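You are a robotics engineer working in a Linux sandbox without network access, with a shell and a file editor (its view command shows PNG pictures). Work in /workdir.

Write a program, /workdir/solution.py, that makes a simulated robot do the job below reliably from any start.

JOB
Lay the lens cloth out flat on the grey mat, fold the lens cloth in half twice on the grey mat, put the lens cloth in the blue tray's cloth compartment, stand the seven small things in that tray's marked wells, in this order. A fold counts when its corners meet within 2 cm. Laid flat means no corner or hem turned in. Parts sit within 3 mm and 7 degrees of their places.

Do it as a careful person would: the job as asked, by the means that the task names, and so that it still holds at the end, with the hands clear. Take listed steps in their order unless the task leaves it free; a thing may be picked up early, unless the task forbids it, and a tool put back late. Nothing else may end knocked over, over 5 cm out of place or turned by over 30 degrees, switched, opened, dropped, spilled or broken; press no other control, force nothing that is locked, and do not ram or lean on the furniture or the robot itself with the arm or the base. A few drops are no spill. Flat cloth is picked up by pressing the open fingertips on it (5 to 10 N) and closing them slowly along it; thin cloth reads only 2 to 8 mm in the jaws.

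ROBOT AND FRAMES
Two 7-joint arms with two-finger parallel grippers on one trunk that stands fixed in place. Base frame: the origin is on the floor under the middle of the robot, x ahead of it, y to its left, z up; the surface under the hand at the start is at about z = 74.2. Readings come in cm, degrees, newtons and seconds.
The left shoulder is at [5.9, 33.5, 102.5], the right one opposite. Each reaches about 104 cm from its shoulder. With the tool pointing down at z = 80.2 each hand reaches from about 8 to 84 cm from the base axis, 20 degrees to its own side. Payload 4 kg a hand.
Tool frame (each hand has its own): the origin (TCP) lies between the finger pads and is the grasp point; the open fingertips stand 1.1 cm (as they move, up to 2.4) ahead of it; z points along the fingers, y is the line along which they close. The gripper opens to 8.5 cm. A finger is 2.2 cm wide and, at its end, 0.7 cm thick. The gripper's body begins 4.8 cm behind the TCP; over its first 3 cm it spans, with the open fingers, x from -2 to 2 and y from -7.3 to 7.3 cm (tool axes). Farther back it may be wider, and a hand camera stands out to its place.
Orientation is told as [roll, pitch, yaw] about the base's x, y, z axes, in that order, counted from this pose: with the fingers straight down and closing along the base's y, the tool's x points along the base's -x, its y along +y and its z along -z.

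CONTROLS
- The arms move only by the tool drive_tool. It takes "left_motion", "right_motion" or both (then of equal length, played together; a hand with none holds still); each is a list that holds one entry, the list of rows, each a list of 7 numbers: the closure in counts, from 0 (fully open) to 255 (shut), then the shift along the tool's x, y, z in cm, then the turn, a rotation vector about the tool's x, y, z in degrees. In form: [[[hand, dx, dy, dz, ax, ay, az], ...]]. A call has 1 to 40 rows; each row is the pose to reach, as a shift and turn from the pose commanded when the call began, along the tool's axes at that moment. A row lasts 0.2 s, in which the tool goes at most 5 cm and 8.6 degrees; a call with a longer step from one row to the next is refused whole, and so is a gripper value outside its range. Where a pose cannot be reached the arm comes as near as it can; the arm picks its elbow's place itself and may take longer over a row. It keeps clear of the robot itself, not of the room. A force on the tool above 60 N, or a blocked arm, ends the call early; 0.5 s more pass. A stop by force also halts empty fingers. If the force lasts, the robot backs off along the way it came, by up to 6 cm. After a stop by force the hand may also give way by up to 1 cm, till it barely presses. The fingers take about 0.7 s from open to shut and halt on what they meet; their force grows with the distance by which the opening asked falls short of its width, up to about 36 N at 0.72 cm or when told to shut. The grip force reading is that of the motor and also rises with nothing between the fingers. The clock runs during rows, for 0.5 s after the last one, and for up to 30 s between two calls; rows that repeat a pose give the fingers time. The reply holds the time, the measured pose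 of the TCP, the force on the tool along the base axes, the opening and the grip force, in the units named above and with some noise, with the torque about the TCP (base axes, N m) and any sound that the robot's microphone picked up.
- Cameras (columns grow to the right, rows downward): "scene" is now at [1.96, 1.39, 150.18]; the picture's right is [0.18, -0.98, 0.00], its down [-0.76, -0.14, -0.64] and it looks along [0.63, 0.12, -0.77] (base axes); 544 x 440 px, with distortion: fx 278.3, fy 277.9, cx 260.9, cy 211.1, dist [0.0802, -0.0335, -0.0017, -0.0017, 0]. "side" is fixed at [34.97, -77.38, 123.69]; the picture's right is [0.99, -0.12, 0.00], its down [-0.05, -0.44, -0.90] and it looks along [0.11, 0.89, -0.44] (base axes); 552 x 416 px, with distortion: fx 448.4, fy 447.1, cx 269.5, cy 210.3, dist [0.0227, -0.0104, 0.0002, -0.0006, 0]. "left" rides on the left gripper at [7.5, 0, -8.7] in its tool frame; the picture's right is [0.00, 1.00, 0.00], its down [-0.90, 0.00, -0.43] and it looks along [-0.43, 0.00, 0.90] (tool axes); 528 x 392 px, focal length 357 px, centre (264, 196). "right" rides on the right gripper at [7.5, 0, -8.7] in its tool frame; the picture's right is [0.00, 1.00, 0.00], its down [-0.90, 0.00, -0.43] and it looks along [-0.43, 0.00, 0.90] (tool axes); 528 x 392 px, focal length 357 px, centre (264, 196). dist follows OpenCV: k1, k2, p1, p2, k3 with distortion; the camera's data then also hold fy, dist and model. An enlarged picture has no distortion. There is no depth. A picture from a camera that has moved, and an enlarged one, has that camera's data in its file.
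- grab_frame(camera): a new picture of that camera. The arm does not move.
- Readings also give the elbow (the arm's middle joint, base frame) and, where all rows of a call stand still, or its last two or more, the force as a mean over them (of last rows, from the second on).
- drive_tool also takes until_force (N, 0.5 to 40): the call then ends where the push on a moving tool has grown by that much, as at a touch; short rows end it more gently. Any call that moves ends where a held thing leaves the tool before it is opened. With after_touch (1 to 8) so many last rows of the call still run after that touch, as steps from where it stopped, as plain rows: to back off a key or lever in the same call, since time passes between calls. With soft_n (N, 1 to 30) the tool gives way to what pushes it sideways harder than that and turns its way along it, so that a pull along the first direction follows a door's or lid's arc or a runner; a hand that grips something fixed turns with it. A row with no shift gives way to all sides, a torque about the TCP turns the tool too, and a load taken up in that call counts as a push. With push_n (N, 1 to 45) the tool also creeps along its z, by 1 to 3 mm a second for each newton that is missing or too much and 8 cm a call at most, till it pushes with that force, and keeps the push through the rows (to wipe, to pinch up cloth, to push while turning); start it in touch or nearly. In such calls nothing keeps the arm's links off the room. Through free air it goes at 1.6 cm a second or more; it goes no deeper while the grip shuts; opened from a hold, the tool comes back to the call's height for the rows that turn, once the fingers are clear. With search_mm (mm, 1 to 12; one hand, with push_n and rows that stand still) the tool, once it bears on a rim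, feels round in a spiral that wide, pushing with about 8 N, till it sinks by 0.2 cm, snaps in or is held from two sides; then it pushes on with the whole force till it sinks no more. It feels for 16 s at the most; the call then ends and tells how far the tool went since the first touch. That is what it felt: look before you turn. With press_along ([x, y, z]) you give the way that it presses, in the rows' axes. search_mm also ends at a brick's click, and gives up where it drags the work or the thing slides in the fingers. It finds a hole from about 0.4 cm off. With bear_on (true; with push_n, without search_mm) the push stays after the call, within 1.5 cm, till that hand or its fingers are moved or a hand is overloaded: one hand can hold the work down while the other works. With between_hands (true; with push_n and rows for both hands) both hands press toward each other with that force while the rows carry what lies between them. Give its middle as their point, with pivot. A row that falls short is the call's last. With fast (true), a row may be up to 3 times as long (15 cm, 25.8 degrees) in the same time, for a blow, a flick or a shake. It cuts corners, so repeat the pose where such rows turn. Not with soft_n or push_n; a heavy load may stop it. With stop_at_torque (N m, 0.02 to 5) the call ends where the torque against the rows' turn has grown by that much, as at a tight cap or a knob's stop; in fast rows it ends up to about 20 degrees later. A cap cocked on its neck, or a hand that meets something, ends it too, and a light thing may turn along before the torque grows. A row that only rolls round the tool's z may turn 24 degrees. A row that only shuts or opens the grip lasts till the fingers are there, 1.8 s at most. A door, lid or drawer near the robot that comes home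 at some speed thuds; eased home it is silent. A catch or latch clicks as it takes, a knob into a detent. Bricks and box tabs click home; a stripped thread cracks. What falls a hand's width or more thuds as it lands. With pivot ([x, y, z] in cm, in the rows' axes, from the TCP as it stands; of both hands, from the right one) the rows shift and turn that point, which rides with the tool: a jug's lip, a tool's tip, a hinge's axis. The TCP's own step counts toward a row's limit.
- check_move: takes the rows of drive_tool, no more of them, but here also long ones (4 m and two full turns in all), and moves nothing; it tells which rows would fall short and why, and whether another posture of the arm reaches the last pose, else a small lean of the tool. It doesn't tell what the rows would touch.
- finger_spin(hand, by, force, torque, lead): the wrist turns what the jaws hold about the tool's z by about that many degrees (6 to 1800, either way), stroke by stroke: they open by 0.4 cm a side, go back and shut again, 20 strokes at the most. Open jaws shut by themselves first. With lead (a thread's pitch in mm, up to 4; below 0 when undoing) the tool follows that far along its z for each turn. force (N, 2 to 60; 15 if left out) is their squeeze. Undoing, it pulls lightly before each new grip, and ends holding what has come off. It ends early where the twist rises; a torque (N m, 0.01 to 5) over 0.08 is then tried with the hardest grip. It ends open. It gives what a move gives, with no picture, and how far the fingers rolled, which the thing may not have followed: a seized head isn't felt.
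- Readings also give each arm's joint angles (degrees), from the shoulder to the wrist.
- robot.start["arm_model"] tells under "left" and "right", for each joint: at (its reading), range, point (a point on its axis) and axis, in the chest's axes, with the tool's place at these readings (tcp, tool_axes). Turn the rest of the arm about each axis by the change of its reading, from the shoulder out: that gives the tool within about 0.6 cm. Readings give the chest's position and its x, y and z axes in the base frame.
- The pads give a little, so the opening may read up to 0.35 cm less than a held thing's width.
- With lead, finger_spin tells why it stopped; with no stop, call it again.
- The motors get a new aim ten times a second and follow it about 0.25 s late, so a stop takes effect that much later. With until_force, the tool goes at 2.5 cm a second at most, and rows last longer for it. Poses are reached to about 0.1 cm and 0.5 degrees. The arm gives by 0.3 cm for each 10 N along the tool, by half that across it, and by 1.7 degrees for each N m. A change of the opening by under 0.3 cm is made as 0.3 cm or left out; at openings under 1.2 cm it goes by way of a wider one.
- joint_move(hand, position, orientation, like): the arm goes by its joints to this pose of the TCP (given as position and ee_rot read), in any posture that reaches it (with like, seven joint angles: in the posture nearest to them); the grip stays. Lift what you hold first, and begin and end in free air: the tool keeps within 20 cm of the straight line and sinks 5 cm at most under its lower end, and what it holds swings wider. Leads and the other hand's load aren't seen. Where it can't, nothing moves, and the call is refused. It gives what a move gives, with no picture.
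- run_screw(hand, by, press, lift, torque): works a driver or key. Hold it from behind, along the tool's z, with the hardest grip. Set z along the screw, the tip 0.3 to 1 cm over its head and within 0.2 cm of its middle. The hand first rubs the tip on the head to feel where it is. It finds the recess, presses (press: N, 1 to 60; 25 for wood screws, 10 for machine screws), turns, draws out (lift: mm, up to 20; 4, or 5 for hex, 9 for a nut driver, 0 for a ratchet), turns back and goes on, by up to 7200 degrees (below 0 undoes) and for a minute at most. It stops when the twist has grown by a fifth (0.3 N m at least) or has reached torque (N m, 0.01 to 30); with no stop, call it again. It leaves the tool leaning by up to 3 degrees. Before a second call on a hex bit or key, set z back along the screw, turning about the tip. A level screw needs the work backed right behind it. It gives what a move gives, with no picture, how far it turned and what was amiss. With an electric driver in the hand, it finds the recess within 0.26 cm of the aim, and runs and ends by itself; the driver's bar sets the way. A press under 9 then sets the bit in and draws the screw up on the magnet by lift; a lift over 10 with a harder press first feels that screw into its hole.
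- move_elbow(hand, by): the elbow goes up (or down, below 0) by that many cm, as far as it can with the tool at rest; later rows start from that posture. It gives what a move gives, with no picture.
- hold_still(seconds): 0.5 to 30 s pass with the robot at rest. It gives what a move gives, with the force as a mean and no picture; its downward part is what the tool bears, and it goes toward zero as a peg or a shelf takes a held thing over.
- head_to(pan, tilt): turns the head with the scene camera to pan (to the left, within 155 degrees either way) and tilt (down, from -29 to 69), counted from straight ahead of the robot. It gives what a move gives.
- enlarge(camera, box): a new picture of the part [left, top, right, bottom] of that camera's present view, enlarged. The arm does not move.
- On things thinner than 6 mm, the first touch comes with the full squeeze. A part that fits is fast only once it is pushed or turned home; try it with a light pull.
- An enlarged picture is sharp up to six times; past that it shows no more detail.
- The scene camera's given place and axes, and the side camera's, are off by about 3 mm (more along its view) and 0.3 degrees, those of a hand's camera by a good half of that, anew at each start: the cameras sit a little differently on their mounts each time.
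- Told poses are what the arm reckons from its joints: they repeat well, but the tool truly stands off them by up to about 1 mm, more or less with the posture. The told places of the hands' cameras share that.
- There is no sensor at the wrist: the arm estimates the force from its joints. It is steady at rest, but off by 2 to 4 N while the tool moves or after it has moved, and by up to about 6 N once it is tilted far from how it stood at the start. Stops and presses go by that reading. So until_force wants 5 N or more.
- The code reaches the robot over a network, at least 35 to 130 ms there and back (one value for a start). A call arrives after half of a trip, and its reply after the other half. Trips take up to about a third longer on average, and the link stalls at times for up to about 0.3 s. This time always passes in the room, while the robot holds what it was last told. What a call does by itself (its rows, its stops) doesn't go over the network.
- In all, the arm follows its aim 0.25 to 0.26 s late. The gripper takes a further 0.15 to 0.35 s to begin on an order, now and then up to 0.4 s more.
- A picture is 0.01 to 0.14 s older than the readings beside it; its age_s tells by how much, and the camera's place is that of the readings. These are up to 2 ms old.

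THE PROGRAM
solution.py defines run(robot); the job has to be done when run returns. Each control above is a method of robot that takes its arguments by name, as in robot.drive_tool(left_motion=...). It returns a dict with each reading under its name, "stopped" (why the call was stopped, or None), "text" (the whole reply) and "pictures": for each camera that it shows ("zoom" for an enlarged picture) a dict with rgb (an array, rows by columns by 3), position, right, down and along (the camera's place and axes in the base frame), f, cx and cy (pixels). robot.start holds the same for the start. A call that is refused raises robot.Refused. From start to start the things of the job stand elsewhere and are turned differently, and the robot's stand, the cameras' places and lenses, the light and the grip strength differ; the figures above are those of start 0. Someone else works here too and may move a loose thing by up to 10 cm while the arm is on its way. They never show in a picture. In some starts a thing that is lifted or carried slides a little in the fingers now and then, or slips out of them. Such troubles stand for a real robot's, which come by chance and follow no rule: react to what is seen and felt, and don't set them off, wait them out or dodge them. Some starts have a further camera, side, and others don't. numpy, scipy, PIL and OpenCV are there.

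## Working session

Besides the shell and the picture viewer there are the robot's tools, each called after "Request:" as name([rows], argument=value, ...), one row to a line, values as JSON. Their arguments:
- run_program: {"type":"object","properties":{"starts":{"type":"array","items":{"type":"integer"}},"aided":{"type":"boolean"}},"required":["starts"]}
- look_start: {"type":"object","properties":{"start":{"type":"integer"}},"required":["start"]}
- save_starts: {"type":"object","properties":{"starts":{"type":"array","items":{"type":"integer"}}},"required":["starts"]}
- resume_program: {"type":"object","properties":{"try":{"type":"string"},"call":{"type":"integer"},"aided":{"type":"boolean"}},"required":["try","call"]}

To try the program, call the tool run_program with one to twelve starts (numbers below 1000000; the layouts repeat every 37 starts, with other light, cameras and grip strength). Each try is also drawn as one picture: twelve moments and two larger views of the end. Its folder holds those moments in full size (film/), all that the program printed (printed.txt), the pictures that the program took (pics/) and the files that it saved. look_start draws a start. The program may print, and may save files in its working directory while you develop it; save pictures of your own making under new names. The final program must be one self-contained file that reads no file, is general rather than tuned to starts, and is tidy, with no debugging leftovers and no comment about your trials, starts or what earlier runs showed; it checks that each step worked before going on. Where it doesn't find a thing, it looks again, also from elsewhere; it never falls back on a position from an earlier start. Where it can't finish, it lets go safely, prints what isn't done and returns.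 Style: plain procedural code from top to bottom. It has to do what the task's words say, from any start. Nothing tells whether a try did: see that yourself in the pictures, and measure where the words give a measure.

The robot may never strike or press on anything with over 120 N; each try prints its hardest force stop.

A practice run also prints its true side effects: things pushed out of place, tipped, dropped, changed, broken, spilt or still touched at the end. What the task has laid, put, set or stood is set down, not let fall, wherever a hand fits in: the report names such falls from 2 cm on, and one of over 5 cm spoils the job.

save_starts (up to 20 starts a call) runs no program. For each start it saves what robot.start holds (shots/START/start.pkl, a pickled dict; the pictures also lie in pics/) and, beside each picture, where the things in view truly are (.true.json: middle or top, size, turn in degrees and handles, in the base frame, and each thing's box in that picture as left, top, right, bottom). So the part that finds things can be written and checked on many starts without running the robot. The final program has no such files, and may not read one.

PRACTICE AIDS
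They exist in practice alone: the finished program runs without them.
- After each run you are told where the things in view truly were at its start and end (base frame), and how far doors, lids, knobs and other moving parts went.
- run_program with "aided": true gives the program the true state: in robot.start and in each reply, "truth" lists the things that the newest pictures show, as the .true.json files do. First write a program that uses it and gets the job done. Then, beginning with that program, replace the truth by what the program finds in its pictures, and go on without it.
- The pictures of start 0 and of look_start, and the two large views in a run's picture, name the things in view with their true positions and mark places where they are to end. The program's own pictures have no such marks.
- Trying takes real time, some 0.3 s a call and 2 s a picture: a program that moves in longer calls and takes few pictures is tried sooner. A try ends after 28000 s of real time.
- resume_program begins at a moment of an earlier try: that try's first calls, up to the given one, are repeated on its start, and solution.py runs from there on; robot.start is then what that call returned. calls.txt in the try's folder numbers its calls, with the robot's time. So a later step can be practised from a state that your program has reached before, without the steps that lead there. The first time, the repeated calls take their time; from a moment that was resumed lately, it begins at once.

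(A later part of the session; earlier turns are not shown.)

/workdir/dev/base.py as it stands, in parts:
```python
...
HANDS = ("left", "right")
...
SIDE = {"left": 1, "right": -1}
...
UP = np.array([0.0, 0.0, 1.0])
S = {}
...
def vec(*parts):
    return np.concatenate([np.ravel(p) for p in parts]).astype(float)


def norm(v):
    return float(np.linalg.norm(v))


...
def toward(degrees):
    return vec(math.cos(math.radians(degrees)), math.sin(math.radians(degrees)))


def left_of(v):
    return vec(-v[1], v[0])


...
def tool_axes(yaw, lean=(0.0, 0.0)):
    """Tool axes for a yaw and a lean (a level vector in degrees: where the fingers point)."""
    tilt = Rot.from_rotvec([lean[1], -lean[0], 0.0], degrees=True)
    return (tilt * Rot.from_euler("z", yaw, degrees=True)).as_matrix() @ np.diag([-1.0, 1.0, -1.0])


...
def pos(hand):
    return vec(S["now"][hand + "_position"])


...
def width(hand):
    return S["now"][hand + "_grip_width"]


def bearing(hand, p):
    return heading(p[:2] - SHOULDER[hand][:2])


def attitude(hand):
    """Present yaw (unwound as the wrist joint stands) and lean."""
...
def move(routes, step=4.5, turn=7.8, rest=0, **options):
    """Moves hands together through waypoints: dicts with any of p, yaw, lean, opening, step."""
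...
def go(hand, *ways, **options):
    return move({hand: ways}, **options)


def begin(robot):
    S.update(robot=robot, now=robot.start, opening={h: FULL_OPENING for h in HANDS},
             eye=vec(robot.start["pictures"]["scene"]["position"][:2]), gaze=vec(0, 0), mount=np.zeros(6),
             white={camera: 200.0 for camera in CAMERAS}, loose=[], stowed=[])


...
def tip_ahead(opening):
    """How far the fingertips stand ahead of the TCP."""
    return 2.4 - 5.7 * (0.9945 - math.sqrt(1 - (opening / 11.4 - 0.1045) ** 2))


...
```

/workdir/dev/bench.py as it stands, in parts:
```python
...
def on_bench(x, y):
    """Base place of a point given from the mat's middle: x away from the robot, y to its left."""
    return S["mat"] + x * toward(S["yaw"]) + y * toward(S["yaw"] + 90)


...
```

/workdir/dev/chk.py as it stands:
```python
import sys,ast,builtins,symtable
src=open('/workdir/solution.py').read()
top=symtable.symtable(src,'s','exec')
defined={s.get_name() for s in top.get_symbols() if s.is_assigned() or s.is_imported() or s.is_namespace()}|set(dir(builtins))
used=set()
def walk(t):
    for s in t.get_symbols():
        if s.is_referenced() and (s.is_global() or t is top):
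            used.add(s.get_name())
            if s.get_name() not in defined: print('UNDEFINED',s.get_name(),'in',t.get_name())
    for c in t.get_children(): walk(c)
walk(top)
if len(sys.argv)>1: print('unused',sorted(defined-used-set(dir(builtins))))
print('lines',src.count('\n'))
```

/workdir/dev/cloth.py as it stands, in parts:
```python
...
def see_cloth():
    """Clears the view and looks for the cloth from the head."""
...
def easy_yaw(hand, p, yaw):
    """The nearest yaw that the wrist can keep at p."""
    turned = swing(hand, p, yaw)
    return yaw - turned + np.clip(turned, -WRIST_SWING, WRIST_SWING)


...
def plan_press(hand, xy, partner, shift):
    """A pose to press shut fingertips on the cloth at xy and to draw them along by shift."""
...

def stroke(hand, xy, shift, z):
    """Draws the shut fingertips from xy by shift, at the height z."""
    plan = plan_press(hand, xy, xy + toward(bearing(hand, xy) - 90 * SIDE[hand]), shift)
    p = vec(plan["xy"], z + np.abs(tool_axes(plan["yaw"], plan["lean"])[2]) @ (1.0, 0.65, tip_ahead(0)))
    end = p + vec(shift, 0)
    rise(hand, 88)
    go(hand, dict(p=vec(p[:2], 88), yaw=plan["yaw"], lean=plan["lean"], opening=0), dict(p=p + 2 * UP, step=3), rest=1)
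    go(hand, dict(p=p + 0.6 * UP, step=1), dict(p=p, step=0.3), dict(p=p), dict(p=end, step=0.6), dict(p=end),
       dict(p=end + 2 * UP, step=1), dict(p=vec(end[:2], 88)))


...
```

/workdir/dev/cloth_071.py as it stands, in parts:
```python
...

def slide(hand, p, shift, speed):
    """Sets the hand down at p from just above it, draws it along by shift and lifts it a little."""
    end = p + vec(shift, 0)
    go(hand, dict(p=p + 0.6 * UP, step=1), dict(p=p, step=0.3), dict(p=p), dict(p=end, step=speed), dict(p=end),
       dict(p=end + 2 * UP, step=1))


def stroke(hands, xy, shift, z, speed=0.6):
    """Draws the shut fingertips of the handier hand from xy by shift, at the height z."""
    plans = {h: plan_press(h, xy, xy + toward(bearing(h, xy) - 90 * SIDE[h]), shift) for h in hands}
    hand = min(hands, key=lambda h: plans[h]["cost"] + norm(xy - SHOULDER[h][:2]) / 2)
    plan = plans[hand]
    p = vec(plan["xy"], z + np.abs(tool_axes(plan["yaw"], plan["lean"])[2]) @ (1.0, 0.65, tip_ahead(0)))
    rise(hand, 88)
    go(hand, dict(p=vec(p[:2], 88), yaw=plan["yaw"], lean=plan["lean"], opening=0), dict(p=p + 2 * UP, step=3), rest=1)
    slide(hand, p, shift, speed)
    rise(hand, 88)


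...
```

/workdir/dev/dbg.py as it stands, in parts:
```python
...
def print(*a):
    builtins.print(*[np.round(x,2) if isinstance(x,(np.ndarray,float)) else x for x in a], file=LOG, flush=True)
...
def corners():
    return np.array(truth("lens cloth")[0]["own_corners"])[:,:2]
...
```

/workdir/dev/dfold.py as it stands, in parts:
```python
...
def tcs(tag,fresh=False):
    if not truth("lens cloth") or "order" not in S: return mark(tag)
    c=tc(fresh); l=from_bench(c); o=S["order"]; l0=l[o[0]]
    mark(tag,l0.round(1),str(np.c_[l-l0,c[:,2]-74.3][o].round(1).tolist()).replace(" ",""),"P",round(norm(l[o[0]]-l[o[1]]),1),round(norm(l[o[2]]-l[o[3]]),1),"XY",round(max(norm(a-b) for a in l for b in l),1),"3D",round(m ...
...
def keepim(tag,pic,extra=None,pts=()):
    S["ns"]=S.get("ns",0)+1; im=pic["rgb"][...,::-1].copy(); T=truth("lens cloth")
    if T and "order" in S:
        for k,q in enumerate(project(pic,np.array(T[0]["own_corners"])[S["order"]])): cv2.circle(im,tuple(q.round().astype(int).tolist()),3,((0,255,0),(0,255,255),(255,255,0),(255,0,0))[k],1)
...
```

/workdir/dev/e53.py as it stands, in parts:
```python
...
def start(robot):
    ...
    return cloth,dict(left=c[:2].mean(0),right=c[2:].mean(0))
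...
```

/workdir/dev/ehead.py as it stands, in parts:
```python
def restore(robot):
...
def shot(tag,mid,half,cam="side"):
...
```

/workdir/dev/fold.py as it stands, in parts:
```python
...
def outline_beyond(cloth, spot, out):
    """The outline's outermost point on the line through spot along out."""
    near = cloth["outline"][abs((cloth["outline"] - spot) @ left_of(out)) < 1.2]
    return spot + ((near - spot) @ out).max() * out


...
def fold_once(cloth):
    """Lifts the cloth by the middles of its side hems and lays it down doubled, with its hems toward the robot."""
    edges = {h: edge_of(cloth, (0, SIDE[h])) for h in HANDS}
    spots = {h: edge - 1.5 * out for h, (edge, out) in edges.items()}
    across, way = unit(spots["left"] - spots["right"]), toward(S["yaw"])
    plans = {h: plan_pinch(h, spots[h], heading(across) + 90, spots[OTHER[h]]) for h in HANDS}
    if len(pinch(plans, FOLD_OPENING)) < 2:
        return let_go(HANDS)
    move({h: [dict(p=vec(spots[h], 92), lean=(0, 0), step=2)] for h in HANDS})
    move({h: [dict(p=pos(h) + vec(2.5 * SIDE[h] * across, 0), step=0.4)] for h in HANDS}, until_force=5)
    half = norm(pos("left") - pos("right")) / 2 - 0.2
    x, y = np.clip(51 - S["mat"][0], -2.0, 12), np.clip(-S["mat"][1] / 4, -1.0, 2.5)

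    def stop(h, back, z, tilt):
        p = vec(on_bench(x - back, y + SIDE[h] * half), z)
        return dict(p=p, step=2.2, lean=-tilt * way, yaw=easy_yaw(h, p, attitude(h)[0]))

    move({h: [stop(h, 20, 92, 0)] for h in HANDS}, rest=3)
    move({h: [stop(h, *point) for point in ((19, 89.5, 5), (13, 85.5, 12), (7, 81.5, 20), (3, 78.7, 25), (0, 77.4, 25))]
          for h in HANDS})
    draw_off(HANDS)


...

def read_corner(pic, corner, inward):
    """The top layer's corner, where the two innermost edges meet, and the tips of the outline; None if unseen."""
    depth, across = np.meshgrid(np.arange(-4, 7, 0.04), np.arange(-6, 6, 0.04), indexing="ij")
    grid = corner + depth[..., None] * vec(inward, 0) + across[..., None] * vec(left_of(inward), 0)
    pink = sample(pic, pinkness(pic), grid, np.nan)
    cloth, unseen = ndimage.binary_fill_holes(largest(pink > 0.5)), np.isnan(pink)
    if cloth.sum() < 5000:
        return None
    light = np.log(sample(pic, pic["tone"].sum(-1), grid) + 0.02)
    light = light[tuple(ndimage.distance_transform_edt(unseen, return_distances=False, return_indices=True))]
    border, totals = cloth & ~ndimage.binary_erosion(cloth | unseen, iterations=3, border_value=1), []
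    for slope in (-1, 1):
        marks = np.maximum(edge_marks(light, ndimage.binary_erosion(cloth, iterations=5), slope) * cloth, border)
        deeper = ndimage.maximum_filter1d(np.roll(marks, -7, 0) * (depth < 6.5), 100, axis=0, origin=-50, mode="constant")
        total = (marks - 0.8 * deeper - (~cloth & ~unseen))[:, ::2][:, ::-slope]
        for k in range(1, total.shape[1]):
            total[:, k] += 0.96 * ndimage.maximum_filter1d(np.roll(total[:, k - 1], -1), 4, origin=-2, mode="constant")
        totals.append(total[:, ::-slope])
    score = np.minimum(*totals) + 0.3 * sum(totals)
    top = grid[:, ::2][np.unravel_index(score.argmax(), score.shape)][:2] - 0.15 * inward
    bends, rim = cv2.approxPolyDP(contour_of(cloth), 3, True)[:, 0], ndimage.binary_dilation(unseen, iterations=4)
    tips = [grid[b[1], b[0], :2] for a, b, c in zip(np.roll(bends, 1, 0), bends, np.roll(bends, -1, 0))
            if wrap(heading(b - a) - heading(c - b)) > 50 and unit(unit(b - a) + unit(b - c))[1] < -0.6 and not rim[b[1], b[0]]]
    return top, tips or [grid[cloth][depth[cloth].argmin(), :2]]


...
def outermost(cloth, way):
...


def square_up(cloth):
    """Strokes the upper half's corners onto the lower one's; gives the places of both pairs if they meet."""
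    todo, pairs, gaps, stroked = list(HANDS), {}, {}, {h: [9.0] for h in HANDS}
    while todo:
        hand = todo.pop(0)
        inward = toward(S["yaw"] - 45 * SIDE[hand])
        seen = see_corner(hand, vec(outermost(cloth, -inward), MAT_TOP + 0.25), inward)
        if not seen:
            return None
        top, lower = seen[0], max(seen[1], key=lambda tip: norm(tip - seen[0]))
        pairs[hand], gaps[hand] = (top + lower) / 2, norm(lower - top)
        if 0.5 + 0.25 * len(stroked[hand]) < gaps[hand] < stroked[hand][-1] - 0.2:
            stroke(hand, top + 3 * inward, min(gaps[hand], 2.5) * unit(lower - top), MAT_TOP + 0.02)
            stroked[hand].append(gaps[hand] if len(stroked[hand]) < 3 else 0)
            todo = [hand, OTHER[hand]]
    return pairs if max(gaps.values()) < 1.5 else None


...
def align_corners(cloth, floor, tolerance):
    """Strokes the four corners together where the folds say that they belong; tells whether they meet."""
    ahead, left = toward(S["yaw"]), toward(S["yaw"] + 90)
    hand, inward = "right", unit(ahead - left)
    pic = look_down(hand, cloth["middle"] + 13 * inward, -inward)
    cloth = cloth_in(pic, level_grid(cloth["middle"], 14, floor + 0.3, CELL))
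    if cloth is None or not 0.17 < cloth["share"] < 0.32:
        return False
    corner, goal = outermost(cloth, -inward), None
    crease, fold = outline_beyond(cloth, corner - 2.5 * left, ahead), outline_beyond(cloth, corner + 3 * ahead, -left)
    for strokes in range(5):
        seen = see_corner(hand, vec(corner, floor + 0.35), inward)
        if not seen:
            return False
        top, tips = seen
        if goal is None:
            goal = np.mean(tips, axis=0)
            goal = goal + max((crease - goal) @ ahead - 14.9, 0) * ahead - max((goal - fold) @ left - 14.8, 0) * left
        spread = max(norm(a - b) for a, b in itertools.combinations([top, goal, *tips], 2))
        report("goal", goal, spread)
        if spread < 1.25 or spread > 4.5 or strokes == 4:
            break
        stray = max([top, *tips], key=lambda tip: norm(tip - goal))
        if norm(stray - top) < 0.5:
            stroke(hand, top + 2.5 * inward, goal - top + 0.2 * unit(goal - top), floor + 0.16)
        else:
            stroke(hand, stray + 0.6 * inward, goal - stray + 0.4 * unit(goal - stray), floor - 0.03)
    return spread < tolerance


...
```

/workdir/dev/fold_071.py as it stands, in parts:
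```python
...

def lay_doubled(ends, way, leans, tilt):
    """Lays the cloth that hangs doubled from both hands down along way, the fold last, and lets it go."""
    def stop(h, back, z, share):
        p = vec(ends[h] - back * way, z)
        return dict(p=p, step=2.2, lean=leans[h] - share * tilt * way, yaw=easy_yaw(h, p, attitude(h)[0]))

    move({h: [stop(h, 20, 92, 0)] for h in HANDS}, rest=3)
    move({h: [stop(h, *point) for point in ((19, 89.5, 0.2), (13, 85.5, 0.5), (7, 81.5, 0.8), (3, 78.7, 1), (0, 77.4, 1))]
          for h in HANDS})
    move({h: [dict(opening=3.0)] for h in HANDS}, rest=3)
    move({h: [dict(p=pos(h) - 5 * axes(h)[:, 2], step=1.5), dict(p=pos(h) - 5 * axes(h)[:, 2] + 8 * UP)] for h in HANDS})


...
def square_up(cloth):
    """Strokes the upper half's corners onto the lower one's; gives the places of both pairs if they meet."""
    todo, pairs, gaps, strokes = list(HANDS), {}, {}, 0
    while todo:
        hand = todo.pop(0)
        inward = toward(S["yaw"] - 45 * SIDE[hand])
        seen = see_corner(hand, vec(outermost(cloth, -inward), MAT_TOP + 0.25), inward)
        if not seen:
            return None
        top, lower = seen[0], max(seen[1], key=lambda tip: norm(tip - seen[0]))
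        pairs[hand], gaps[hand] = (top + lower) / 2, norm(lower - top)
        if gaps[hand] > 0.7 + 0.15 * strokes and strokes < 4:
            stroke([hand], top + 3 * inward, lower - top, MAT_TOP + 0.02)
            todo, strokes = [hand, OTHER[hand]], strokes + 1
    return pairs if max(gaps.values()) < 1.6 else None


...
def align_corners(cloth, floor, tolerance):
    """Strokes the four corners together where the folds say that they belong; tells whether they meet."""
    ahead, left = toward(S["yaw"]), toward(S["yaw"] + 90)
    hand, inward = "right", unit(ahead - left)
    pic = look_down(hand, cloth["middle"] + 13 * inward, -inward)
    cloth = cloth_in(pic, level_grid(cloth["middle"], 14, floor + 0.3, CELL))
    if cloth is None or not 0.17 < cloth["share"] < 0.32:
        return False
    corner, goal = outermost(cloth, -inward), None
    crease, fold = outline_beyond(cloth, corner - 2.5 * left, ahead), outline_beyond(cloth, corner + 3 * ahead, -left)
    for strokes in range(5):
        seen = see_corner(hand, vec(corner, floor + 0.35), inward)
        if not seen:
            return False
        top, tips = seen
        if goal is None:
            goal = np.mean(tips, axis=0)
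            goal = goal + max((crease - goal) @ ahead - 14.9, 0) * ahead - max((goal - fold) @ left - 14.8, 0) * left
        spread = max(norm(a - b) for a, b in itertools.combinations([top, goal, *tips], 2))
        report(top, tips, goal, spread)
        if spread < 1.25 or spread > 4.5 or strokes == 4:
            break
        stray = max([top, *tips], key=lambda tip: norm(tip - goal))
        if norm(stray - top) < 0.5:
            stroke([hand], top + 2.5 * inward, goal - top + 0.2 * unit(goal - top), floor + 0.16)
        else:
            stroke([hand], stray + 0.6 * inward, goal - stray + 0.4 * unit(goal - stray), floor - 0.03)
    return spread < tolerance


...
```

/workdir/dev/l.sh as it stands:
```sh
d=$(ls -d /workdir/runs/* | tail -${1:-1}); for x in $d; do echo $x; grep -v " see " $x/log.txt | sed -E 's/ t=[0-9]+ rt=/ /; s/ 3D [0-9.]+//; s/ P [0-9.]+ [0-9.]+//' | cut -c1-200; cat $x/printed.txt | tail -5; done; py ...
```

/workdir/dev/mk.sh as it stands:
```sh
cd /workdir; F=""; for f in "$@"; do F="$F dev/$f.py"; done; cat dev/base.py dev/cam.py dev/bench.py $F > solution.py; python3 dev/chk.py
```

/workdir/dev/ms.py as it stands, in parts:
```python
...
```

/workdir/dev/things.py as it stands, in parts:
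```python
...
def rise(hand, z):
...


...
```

View /tmp/a.png

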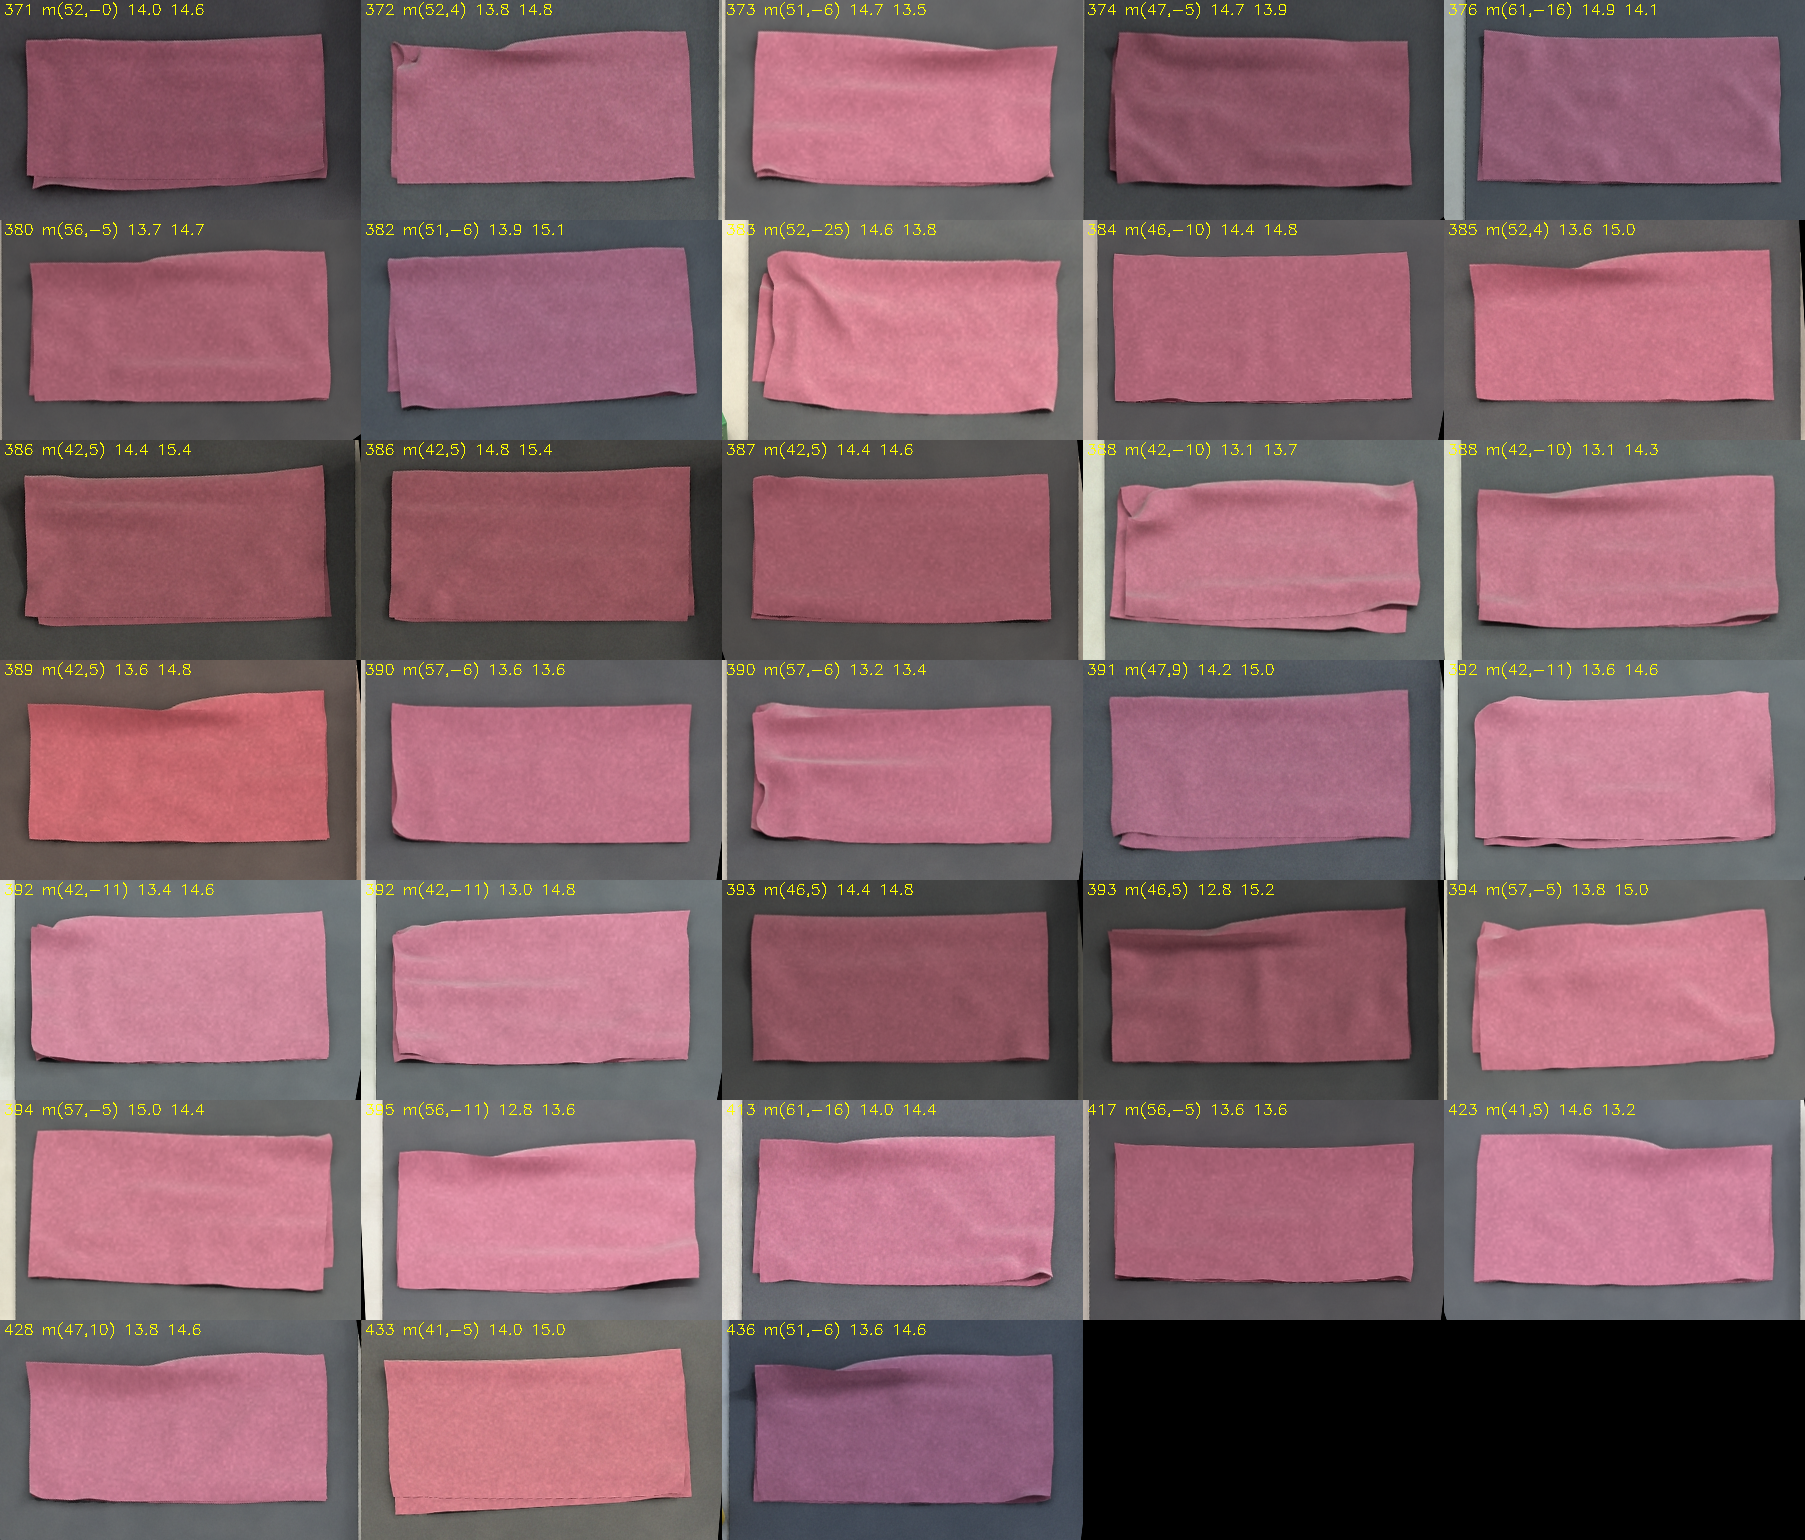

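```bash
cd /workdir; python3 - <<'EOF'
import re
old=open('dev/fold_071.py').read(); new=open('dev/fold_075.py').read()
def fn(src,name):
    m=re.search(r'^def %s\(.*?(?=^def |\Z)'%name,src,re.S|re.M); return m.group(0)
s=old
for name in ('read_corner','square_up'):
    s=s.replace(fn(old,name),fn(new,name))
s=s.replace('stroke([hand],','stroke(hand,').replace('report(top, tips, goal, spread)','report("goal", goal, spread)')
s=s.replace('''    near = cloth["outline"][abs((cloth["outline"] - spot) @ left_of(out)) < 1.2]
    return spot + ((near - spot) @ out).max() * out''','''    aside = abs((cloth["outline"] - spot) @ left_of(out))
    return spot + ((cloth["outline"][aside < aside.min() + 1.1] - spot) @ out).max() * out''')
s=s.replace(fn(s,'lay_doubled'),'''PATH = ((19, 89.5, 0.2), (13, 85.5, 0.5), (7, 81.5, 0.8), (3, 80, 1), (0, 79.3, 1))
STRETCH = 1.0


def lay_doubled(ends, way, leans, tilt):
    """Lays the cloth that hangs doubled from both hands down along way, the fold last, and lets it go."""
    def stop(h, back, z, share):
        p = vec(ends[h] - back * way, z)
        return dict(p=p, step=2.2, lean=leans[h] - share * tilt * way, yaw=easy_yaw(h, p, attitude(h)[0]))

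    move({h: [stop(h, 20, 92, 0)] for h in HANDS}, rest=3)
    move({h: [stop(h, *point) for point in PATH] for h in HANDS})
    report("laid")
    move({h: [dict(opening=3.0)] for h in HANDS}, rest=3)
    report("open")
    move({h: [dict(p=pos(h) + vec(3 * way, 1), step=1.5), dict(p=pos(h) + vec(4 * way, 12))] for h in HANDS})


''')
s=s.replace('vec(2.5 * SIDE[h] * across, 0)','vec(STRETCH * SIDE[h] * across, 0)')
open('dev/fold.py','w').write(s)
c=open('dev/cloth.py').read()
c=c.replace(fn(c,'stroke'),'''def slide(hand, p, shift, speed):
    """Sets the hand down at p from just above it, draws it along by shift and lifts it a little."""
    end = p + vec(shift, 0)
    go(hand, dict(p=p + 0.6 * UP, step=1), dict(p=p, step=0.3), dict(p=p), dict(p=end, step=speed), dict(p=end),
       dict(p=end + 2 * UP, step=1))


def stroke(hand, xy, shift, z):
    """Draws the shut fingertips from xy by shift, at the height z."""
    plan = plan_press(hand, xy, xy + toward(bearing(hand, xy) - 90 * SIDE[hand]), shift)
    p = vec(plan["xy"], z + np.abs(tool_axes(plan["yaw"], plan["lean"])[2]) @ (1.0, 0.65, tip_ahead(0)))
    rise(hand, 88)
    go(hand, dict(p=vec(p[:2], 88), yaw=plan["yaw"], lean=plan["lean"], opening=0), dict(p=p + 2 * UP, step=3), rest=1)
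    slide(hand, p, shift, 0.6)
    rise(hand, 88)


''')
open('dev/cloth.py','w').write(c)
EOF
grep -n "FLAT" -B3 -A6 runs/071_start385/log.txt | cut -c1-200; sed -n 72,90p runs/071_start385/calls.txt
cat > dev/e58.py <<'EOF'
def report(tag,*a):
    M=vec((pos("right")[:2]+pos("left")[:2])/2,77)
    print(tag,norm(pos("left")-pos("right")),[width(h) for h in HANDS],[attitude(h)[1].round() for h in HANDS])
    shot(tag,M,13,"scene")
def run(robot):
    restore(robot); S["gaze"]=on_bench(0,8)-S["eye"]
    c=see_cloth(); fold_once(c); c=see_cloth(); tcs("FOLD1"); keepim("fold1",c["pic"])
    a=toward(S["yaw"]); l=left_of(a); m=corners().mean(0); print("depth",vec([(outermost(c,a+s*l)-m)@a for s in (1,-1)]))
EOF
sh dev/mk.sh see things cloth fold main dbg dcloth dfold ehead e58
```

```text
14-#65 t=148 rt=406 see 3 share 0.86 size [28.71 29.6 ] gaps [0.11 1.39 0.29 1.89] 0.85 [[-6.6, -18.6], [19.0, -14.1], [17.2, 13.6], [-8.5, 10.8]]
15-   drag [[-7.4, 9.7], [-5.3, -17.3]] [[-5.0, 1.5], [-8.2, 0.5]]
16-#74 t=165 rt=444 see 4 share 0.95 size [29.8 29.6] gaps [0.57 0.63 0.   0.89] 0.99 [[-13.3, -17.8], [15.9, -17.3], [16.3, 11.2], [-12.5, 11.9]]
17:#74 t=165 rt=444 FLAT [ 15.9 -17.3] [[0.0,0.0,0.5],[-29.2,-0.5,0.0],[0.5,28.5,0.2],[-28.3,29.2,0.0]] P 29.2 28.8 XY 41.5 3D 41.5 top 75.7
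18-   pinch left [ 2.03 10.31] -91 [-0. -0.] cost 0 w 0.28 err 0.13
19-   pinch right [  1.65 -16.09] -271 [0. 0.] cost 0 w 0.2 err 0.07
20-#82 t=182 rt=494   hung w [0.28, 0.2] [  2.1 -17.4] [[0.0,0.0,3.9],[-0.0,-0.3,3.3],[-0.1,29.0,3.9],[-0.6,28.9,3.5]] P 0.3 0.5 XY 29.3 3D 29.3 top 92.3
21-#89 t=197 rt=550 see 5 share 0.48 size [15.09 30.18] gaps [0.77 1.02 0.11 0.26] 0.47 [[-13.4, -16.2], [-13.1, -15.7], [-13.1, 13.4], [-13.4, 13.4]]
22-#89 t=197 rt=550 FOLD1 [15.1 30.2] [-13.1 -15.7] [[0.0,0.0,0.0],[-0.3,-0.5,0.0],[0.1,29.1,0.5],[-0.2,29.1,0.7]] P 0.6 0.3 XY 29.6 3D 29.6 top 76.6
23-#93 t=202 rt=558   corner l top [-13.1  13. ] tips [[-0.1, 0.1]] [-13.1 -15.7] [[0.0,0.0,0.0],[-0.3,-0.5,0.0],[0.1,29.1,0.5],[-0.2,29.1,0.7]] P 0.6 0.3 XY 29.6 3D 29.6 top 76.6
72 164.6 s drive_tool
73 164.7 s grab_frame
74 164.8 s enlarge
75 167.9 s drive_tool
76 169.3 s drive_tool
77 170.5 s drive_tool
78 176.9 s drive_tool
79 178.5 s drive_tool
80 180.6 s drive_tool
81 182.0 s drive_tool
82 182.1 s grab_frame
83 185.5 s drive_tool
84 189.2 s drive_tool
85 191.0 s drive_tool
86 193.6 s drive_tool
87 197.1 s drive_tool
88 197.2 s grab_frame
89 197.3 s enlarge
90 198.9 s drive_tool
lines 1884
```

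```bash
cd /workdir; for r in runs/069_* runs/071_* runs/075_*; do grep -A2 " FLAT " $r/log.txt | grep pinch | awk -v r=$(basename $r) '{printf "%s %s", (NR%2? r:" |"), $0; if(NR%2==0) print ""}' | sed -E 's/ +/ /g; s/pinch //g'; done
```

```text
069_start371 left [ 1.13 12.87] -92 [-0. -0.] cost 0 w 0.24 err 0.04 | right [ 0.18 -13.55] -272 [0. 0.] cost 0 w 0.19 err 0.07
069_start372 left [ 3.38 11.96] -97 [-0. -0.] cost 0 w 0.19 err 0.07 | right [ 0.31 -14.46] -277 [0. 0.] cost 0 w 0.19 err 0.04
069_start373 left [-0.06 14.27] -90 [-0. -0.] cost 0 w 0.25 err 0.06 | right [ -0.14 -12.13] -270 [0. 0.] cost 0 w 0.28 err 0.08
069_start374 left [ 0.4 11. ] -91 [-0. -0.] cost 0 w 0.25 err 0.01 | right [ -0.07 -15.61] -271 [0. 0.] cost 0 w 0.21 err 0.09
069_start376 left [ 0.3 12.77] -90 [-0. -0.] cost 0 w 0.24 err 0.05 | right [ 0.41 -14.04] -270 [0. 0.] cost 0 w 0.24 err 0.11
069_start380 left [-1.66 12.29] -87 [ 0. -0.] cost 0 w 0.33 err 0.04 | right [ -0.27 -14.19] -267 [-0. 0.] cost 0 w 0.23 err 0.08
069_start382 left [ 1.6 11.11] -92 [-0. -0.] cost 0 w 0.88 err 0.08 | right [ 0.69 -15.28] -272 [0. 0.] cost 0 w 0.24 err 0.05
069_start383 left [ 0.57 13.79] -105 [-0. -0.] cost 15 w 0.28 err 0.11 | right [ 0.63 -12.21] -270 [-0. 0.] cost 0 w 0.2 err 0.08
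071_start384 left [ 1.62 13.31] -89 [ 0. -0.] cost 0 w 0.25 err 0.07 | right [ 2.08 -12.9 ] -269 [-0. 0.] cost 0 w 0.25 err 0.09
071_start385 left [ 2.03 10.31] -91 [-0. -0.] cost 0 w 0.28 err 0.13 | right [ 1.65 -16.09] -271 [0. 0.] cost 0 w 0.2 err 0.07
071_start386 left [-1.13 13.99] -89 [ 0. -0.] cost 0 w 1.05 err 0.03 | right [ -0.67 -12.81] -269 [-0. 0.] cost 0 w 0.21 err 0.01
071_start386 left [-2.13 13.78] -89 [ 0. -0.] cost 0 w 0.21 err 0.08 | right [ -1.77 -12.62] -269 [-0. 0.] cost 0 w 0.24 err 0.03
071_start387 left [ 0.89 13.69] -89 [ 0. -0.] cost 0 w 0.19 err 0.0 | right [ 1.31 -12.91] -269 [-0. 0.] cost 0 w 0.19 err 0.1
071_start388 left [-1.04 13.03] -90 [ 0. -0.] cost 0 w 0.2 err 0.04 | right [ -0.96 -13.37] -270 [-0. 0.] cost 0 w 0.2 err 0.08
071_start388 left [ 0.51 13.32] -90 [-0. -0.] cost 0 w 0.29 err 0.08 | right [ 0.19 -13.28] -270 [0. 0.] cost 0 w 0.2 err 0.07
071_start389 left [ 0.09 13.51] -88 [ 0. -0.] cost 0 w 0.25 err 0.12 | right [ 1.11 -12.91] -268 [-0. 0.] cost 0 w 0.2 err 0.0
071_start390 left [ 1.1 16.3] -90 [ 0. -0.] cost 0 w 0.28 err 0.02 | right [ 1.3 -10.1] -270 [-0. 0.] cost 0 w 0.28 err 0.08
071_start390 left [-2.27 14.13] -103 [-0. -0.] cost 15 w 0.28 err 0.04 | right [ -1.44 -12.52] -268 [-0. 0.] cost 0 w 0.32 err 0.05
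071_start390 left [ 0.77 13.88] -91 [-0. -0.] cost 0 w 0.24 err 0.15 | right [ 0.53 -12.57] -271 [0. 0.] cost 0 w 0.32 err 0.07
071_start391 left [-0.73 13.63] -88 [ 0. -0.] cost 0 w 0.21 err 0.07 | right [ 0.33 -12.98] -268 [-0. 0.] cost 0 w 0.21 err 0.04
071_start392 left [-0.15 11.53] -89 [ 0. -0.] cost 0 w 0.32 err 0.01 | right [ 0.47 -14.54] -269 [-0. 0.] cost 0 w 0.21 err 0.06
071_start392 left [ 0.6 14.5] -91 [-0. -0.] cost 0 w 0.23 err 0.05 | right [ 0.2 -11.9] -271 [0. 0.] cost 0 w 0.21 err 0.07
071_start392 left [-1. 14.] -92 [-0. -0.] cost 0 w 0.21 err 0.08 | right [ -2.1 -12.2] -272 [0. 0.] cost 0 w 0.21 err 0.04
071_start393 left [ 2.24 11.17] -89 [ 0. -0.] cost 0 w 0.2 err 0.06 | right [ 2.55 -15.26] -269 [-0. 0.] cost 0 w 0.2 err 0.03
071_start393 left [-1.41 14.21] -87 [ 0. -0.] cost 0 w 0.24 err 0.02 | right [ -0.29 -12.45] -267 [-0. 0.] cost 0 w 0.2 err 0.04
071_start394 left [-0.12 15.19] -92 [-0. -0.] cost 0 w 0.2 err 0.04 | right [ -1.18 -10.99] -272 [0. 0.] cost 0 w 0.2 err 0.02
071_start394 left [ 0.11 12.6 ] -89 [ 0. -0.] cost 0 w 0.24 err 0.02 | right [ 0.69 -13.61] -269 [-0. 0.] cost 0 w 0.24 err 0.03
071_start395 left [ 0.92 13.83] -89 [ 0. -0.] cost 0 w 0.27 err 0.07 | right [ 1.38 -12.83] -269 [-0. 0.] cost 0 w 0.23 err 0.1
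075_start407 left [-1. 14.47] -91 [-0. -0.] cost 0 w 0.28 err 0.07 | right [ -1.7 -11.75] -271 [0. 0.] cost 0 w 0.33 err 0.09
075_start413 left [-0.87 12.63] -92 [-0. -0.] cost 0 w 0.29 err 0.04 | right [ -1.53 -13.65] -272 [0. 0.] cost 0 w 0.24 err 0.05
075_start414 left [ 1.24 13.31] -91 [-0. -0.] cost 0 w 0.27 err 0.09 | right [ 0.66 -13.09] -271 [0. 0.] cost 0 w 1.03 err 0.07
075_start417 left [ 1.6 14.17] -92 [-0. -0.] cost 0 w 0.23 err 0.03 | right [ 0.5 -12.26] -272 [0. 0.] cost 0 w 0.27 err 0.03
075_start423 left [-0.27 15.13] -91 [-0. -0.] cost 0 w 0.24 err 0.06 | right [ -0.54 -10.92] -271 [0. 0.] cost 0 w 0.27 err 0.09
075_start428 left [ 0.28 13.17] -91 [-0. -0.] cost 0 w 0.32 err 0.02 | right [ -0.28 -13.47] -271 [0. 0.] cost 0 w 0.26 err 0.02
075_start433 left [-0.2 13.1] -90 [ 0. -0.] cost 0 w 1.12 err 0.07 | right [ 0. -13.3] -270 [-0. 0.] cost 0 w 0.24 err 0.05
075_start436 left [-1.33 13.15] -91 [-0. -0.] cost 0 w 0.31 err 0.1 | right [ -1.67 -13.46] -271 [0. 0.] cost 0 w 0.2 err 0.06
075_start437 left [-1.57 12.63] -89 [ 0. -0.] cost 0 w 0.33 err 0.09 | right [ -1.03 -13.63] -269 [-0. 0.] cost 0 w 0.21 err 0.04
```

Request:
resume_program(try="071_start385", call=74, aided=true)

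```text
start 385: the program crashed; ended at 165 s after 0 calls; force stops 0; side effects: none; picture: runs/083_start385/film.png
truly, at the start (base frame, cm): lens cloth middle [63.9, 35.3, 76.1], its own corners [[61.2, 45.4, 74.1], [63.4, 36.3, 74.1], [67.4, 22.4, 74.3], [60.7, 32.5, 75.5]], 19% lying open; grey mat top [51.5, 4.5, 74.2], turned -90.0 degrees; blue tray's cloth compartment top [44.8, -27.5, 74.4], turned -90.0 degrees; air blower middle [39.4, 35.0, 79.2], turned -58.0 degrees; lens fluid bottle middle [40.0, 50.5, 78.6], turned 107.0 degrees; swab tube middle [49.1, 53.1, 78.5], turned -72.0 degrees; pen torch middle [46.1, 35.2, 78.1], turned -96.0 degrees; lens brush middle [45.5, 29.1, 78.4], turned -76.0 degrees; cover glass box middle [43.0, 41.5, 76.5], turned 19.0 degrees; cover glass box middle [52.4, 58.3, 76.5], turned 8.0 degrees; lens care tray middle [50.0, -27.5, 75.7], turned -90.0 degrees
truly, at the end (base frame, cm): lens cloth middle [53.5, 1.5, 74.3], its own corners [[38.3, -13.4, 74.3], [67.5, -12.8, 74.8], [67.9, 15.7, 74.5], [39.1, 16.3, 74.3]], 99% lying open; grey mat top [51.5, 4.5, 74.2], turned -90.0 degrees; blue tray's cloth compartment top [44.8, -27.5, 74.4], turned -90.0 degrees; air blower middle [39.4, 35.0, 79.2], turned -58.0 degrees; lens fluid bottle middle [40.0, 50.5, 78.6], turned 107.0 degrees; swab tube middle [49.1, 53.1, 78.5], turned -72.0 degrees; pen torch middle [46.1, 35.2, 78.1], turned -96.0 degrees; lens brush middle [45.5, 29.1, 78.4], turned -76.0 degrees; cover glass box middle [43.0, 41.5, 76.5], turned 19.0 degrees; cover glass box middle [52.4, 58.3, 76.5], turned 8.0 degrees; lens care tray middle [50.0, -27.5, 75.7], turned -90.0 degrees
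Traceback (most recent call last):
  File "solution.py", line 1882, in run
    restore(robot); S["gaze"]=on_bench(0,8)-S["eye"]
    ~~~~~~~^^^^^^^
  File "solution.py", line 1867, in restore
    begin(robot); note(S["robot"].hold_still(seconds=0.5)); pic=photo("scene"); m=truth("grey mat")[0]
    ~~~~~^^^^^^^
  File "solution.py", line 1778, in begin
    def begin(robot): _begin(Spy(robot))
                      ~~~~~~^^^^^^^^^^^^
  File "solution.py", line 213, in begin
    eye=vec(robot.start["pictures"]["scene"]["position"][:2]), gaze=vec(0, 0), mount=np.zeros(6),
            ~~~~~~~~~~~~~~~~~~~~~~~^^^^^^^^^
KeyError: 'scene'
```

```bash
cd /workdir; sh dev/l.sh 1 400
```

```text
/workdir/runs/083_start385
                      ~~~~~~^^^^^^^^^^^^
  File "solution.py", line 213, in begin
    eye=vec(robot.start["pictures"]["scene"]["position"][:2]), gaze=vec(0, 0), mount=np.zeros(6),
            ~~~~~~~~~~~~~~~~~~~~~~~^^^^^^^^^
KeyError: 'scene'Traceback (most recent call last):
  File "/workdir/dev/ms.py", line 8, in <module>
    n=1600//w; ims+=[np.zeros_like(ims[0])]*(-len(ims)%n if len(ims)>n else 0)
                                   ~~~^^^
IndexError: list index out of range
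```

View /tmp/a.png

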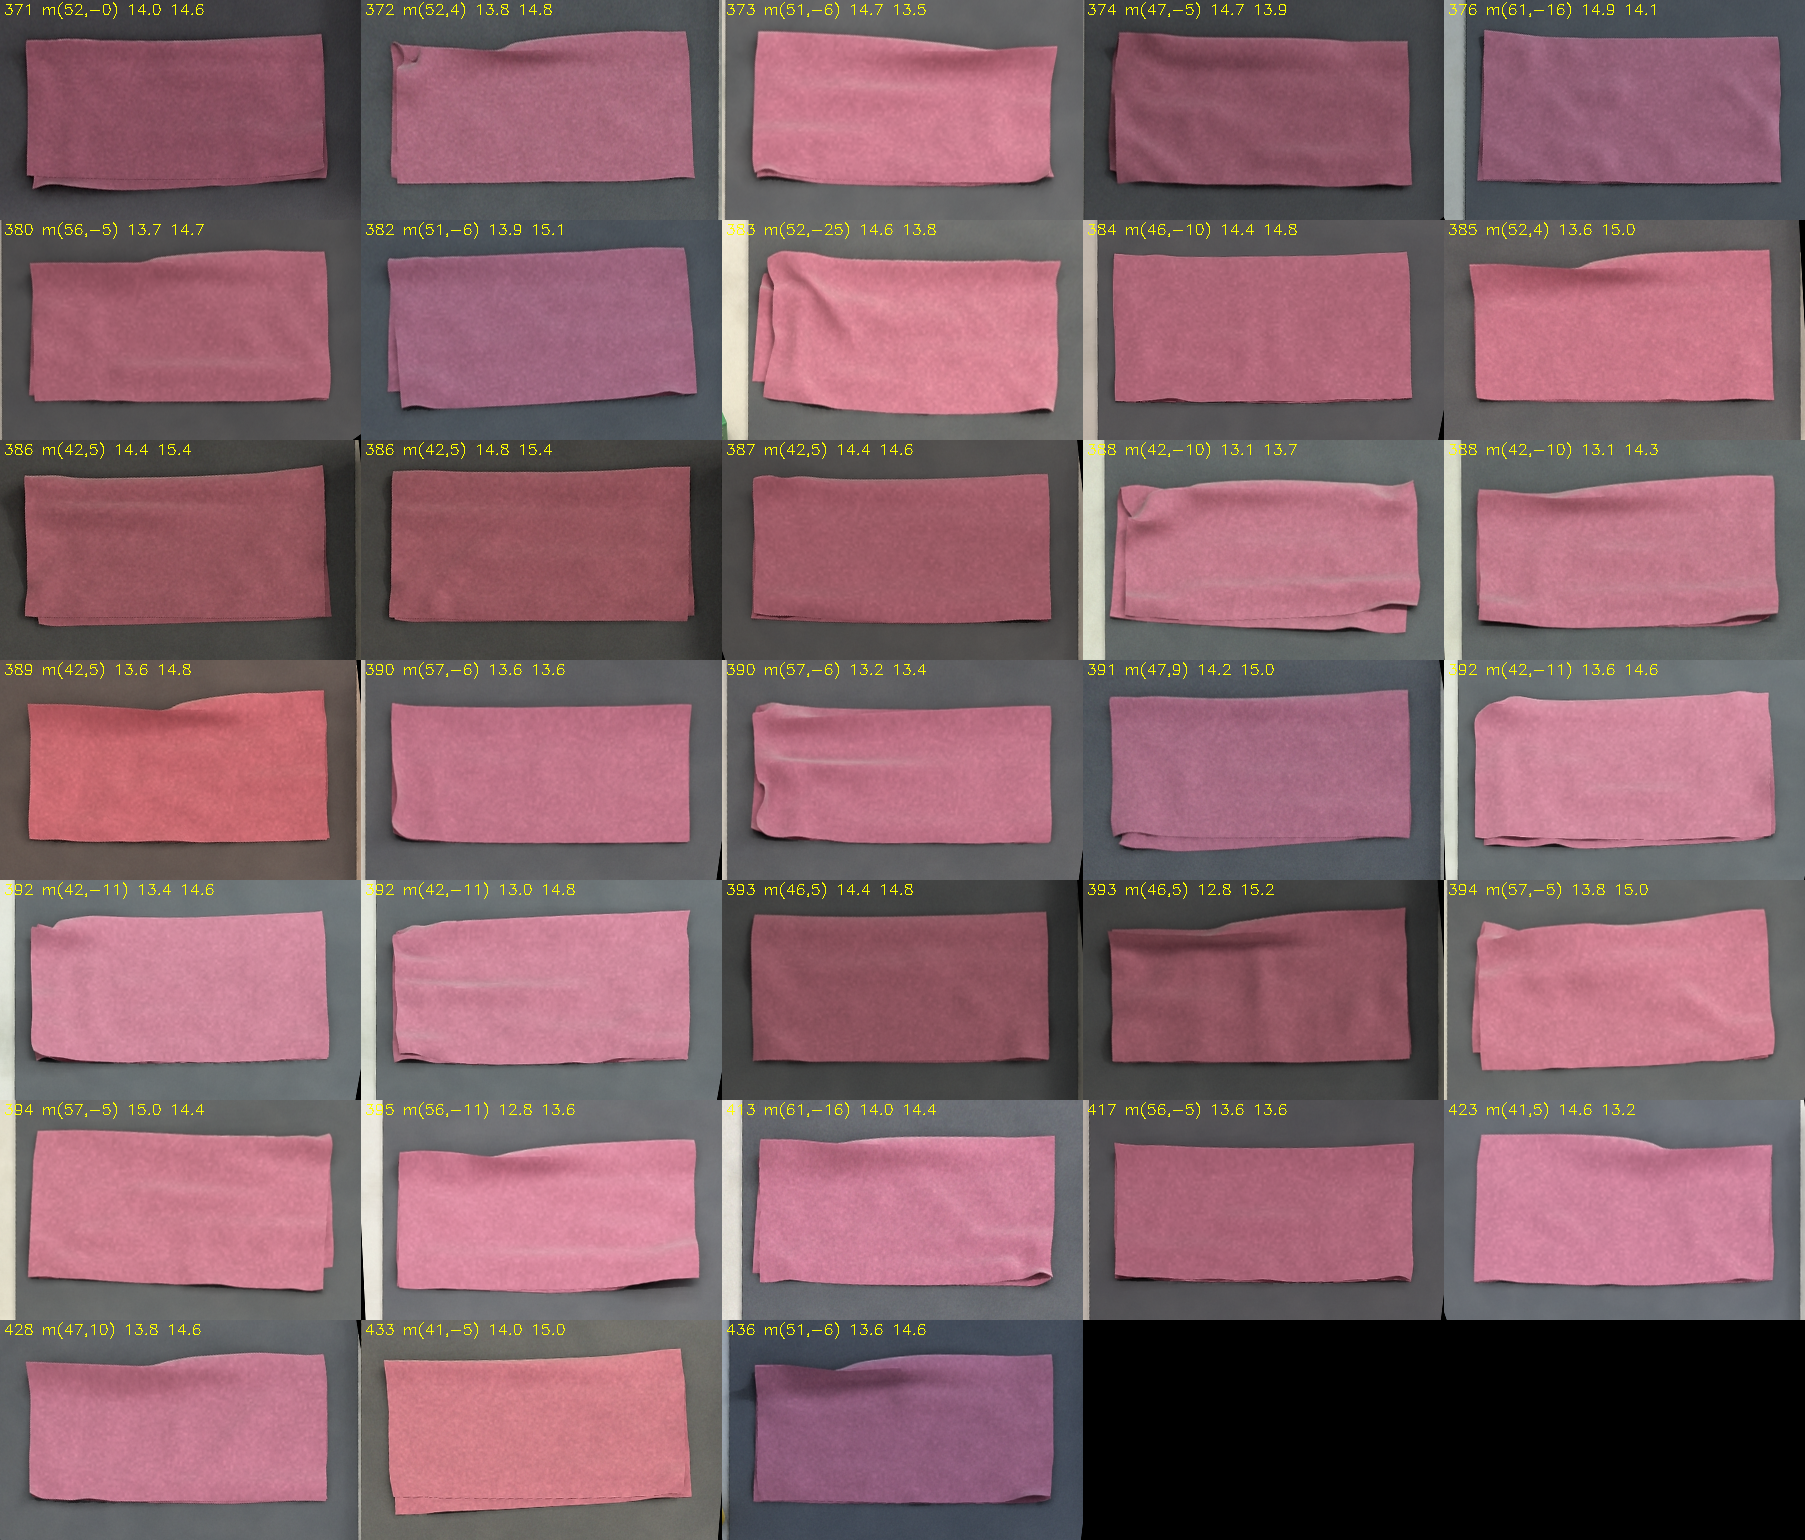

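```bash
cd /workdir; python3 - <<'EOF'
s=open('dev/ehead.py').read()
s=s.replace("    begin(robot); note","    if 'scene' not in robot.start['pictures']: robot.start['pictures']['scene']=robot.grab_frame(camera='scene')['pictures']['scene']\n    begin(robot); note")
open('dev/ehead.py','w').write(s)
EOF
sh dev/mk.sh see things cloth fold main dbg dcloth dfold ehead e58
```

```text
lines 1885
```

Request:
resume_program(try="071_start385", call=74, aided=true)

```text
start 385: the program ran to its end; ended at 201 s after 22 calls; force stops 0; side effects: none; picture: runs/084_start385/film.png
truly, at the start (base frame, cm): lens cloth middle [63.9, 35.3, 76.1], its own corners [[61.2, 45.4, 74.1], [63.4, 36.3, 74.1], [67.4, 22.4, 74.3], [60.7, 32.5, 75.5]], 19% lying open; grey mat top [51.5, 4.5, 74.2], turned -90.0 degrees; blue tray's cloth compartment top [44.8, -27.5, 74.4], turned -90.0 degrees; air blower middle [39.4, 35.0, 79.2], turned -58.0 degrees; lens fluid bottle middle [40.0, 50.5, 78.6], turned 107.0 degrees; swab tube middle [49.1, 53.1, 78.5], turned -72.0 degrees; pen torch middle [46.1, 35.2, 78.1], turned -96.0 degrees; lens brush middle [45.5, 29.1, 78.4], turned -76.0 degrees; cover glass box middle [43.0, 41.5, 76.5], turned 19.0 degrees; cover glass box middle [52.4, 58.3, 76.5], turned 8.0 degrees; lens care tray middle [50.0, -27.5, 75.7], turned -90.0 degrees
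truly, at the end (base frame, cm): lens cloth middle [45.6, 2.9, 74.5], its own corners [[38.9, -12.2, 74.3], [39.0, -11.6, 74.3], [39.0, 17.4, 74.9], [38.6, 17.2, 75.0]], 49% lying open; grey mat top [51.5, 4.5, 74.2], turned -90.0 degrees; blue tray's cloth compartment top [44.8, -27.5, 74.4], turned -90.0 degrees; air blower middle [39.4, 35.0, 79.2], turned -58.0 degrees; lens fluid bottle middle [40.0, 50.5, 78.6], turned 107.0 degrees; swab tube middle [49.1, 53.1, 78.5], turned -72.0 degrees; pen torch middle [46.1, 35.2, 78.1], turned -96.0 degrees; lens brush middle [45.5, 29.1, 78.4], turned -76.0 degrees; cover glass box middle [43.0, 41.5, 76.5], turned 19.0 degrees; cover glass box middle [52.4, 58.3, 76.5], turned 8.0 degrees; lens care tray middle [50.0, -27.5, 75.7], turned -90.0 degrees
```

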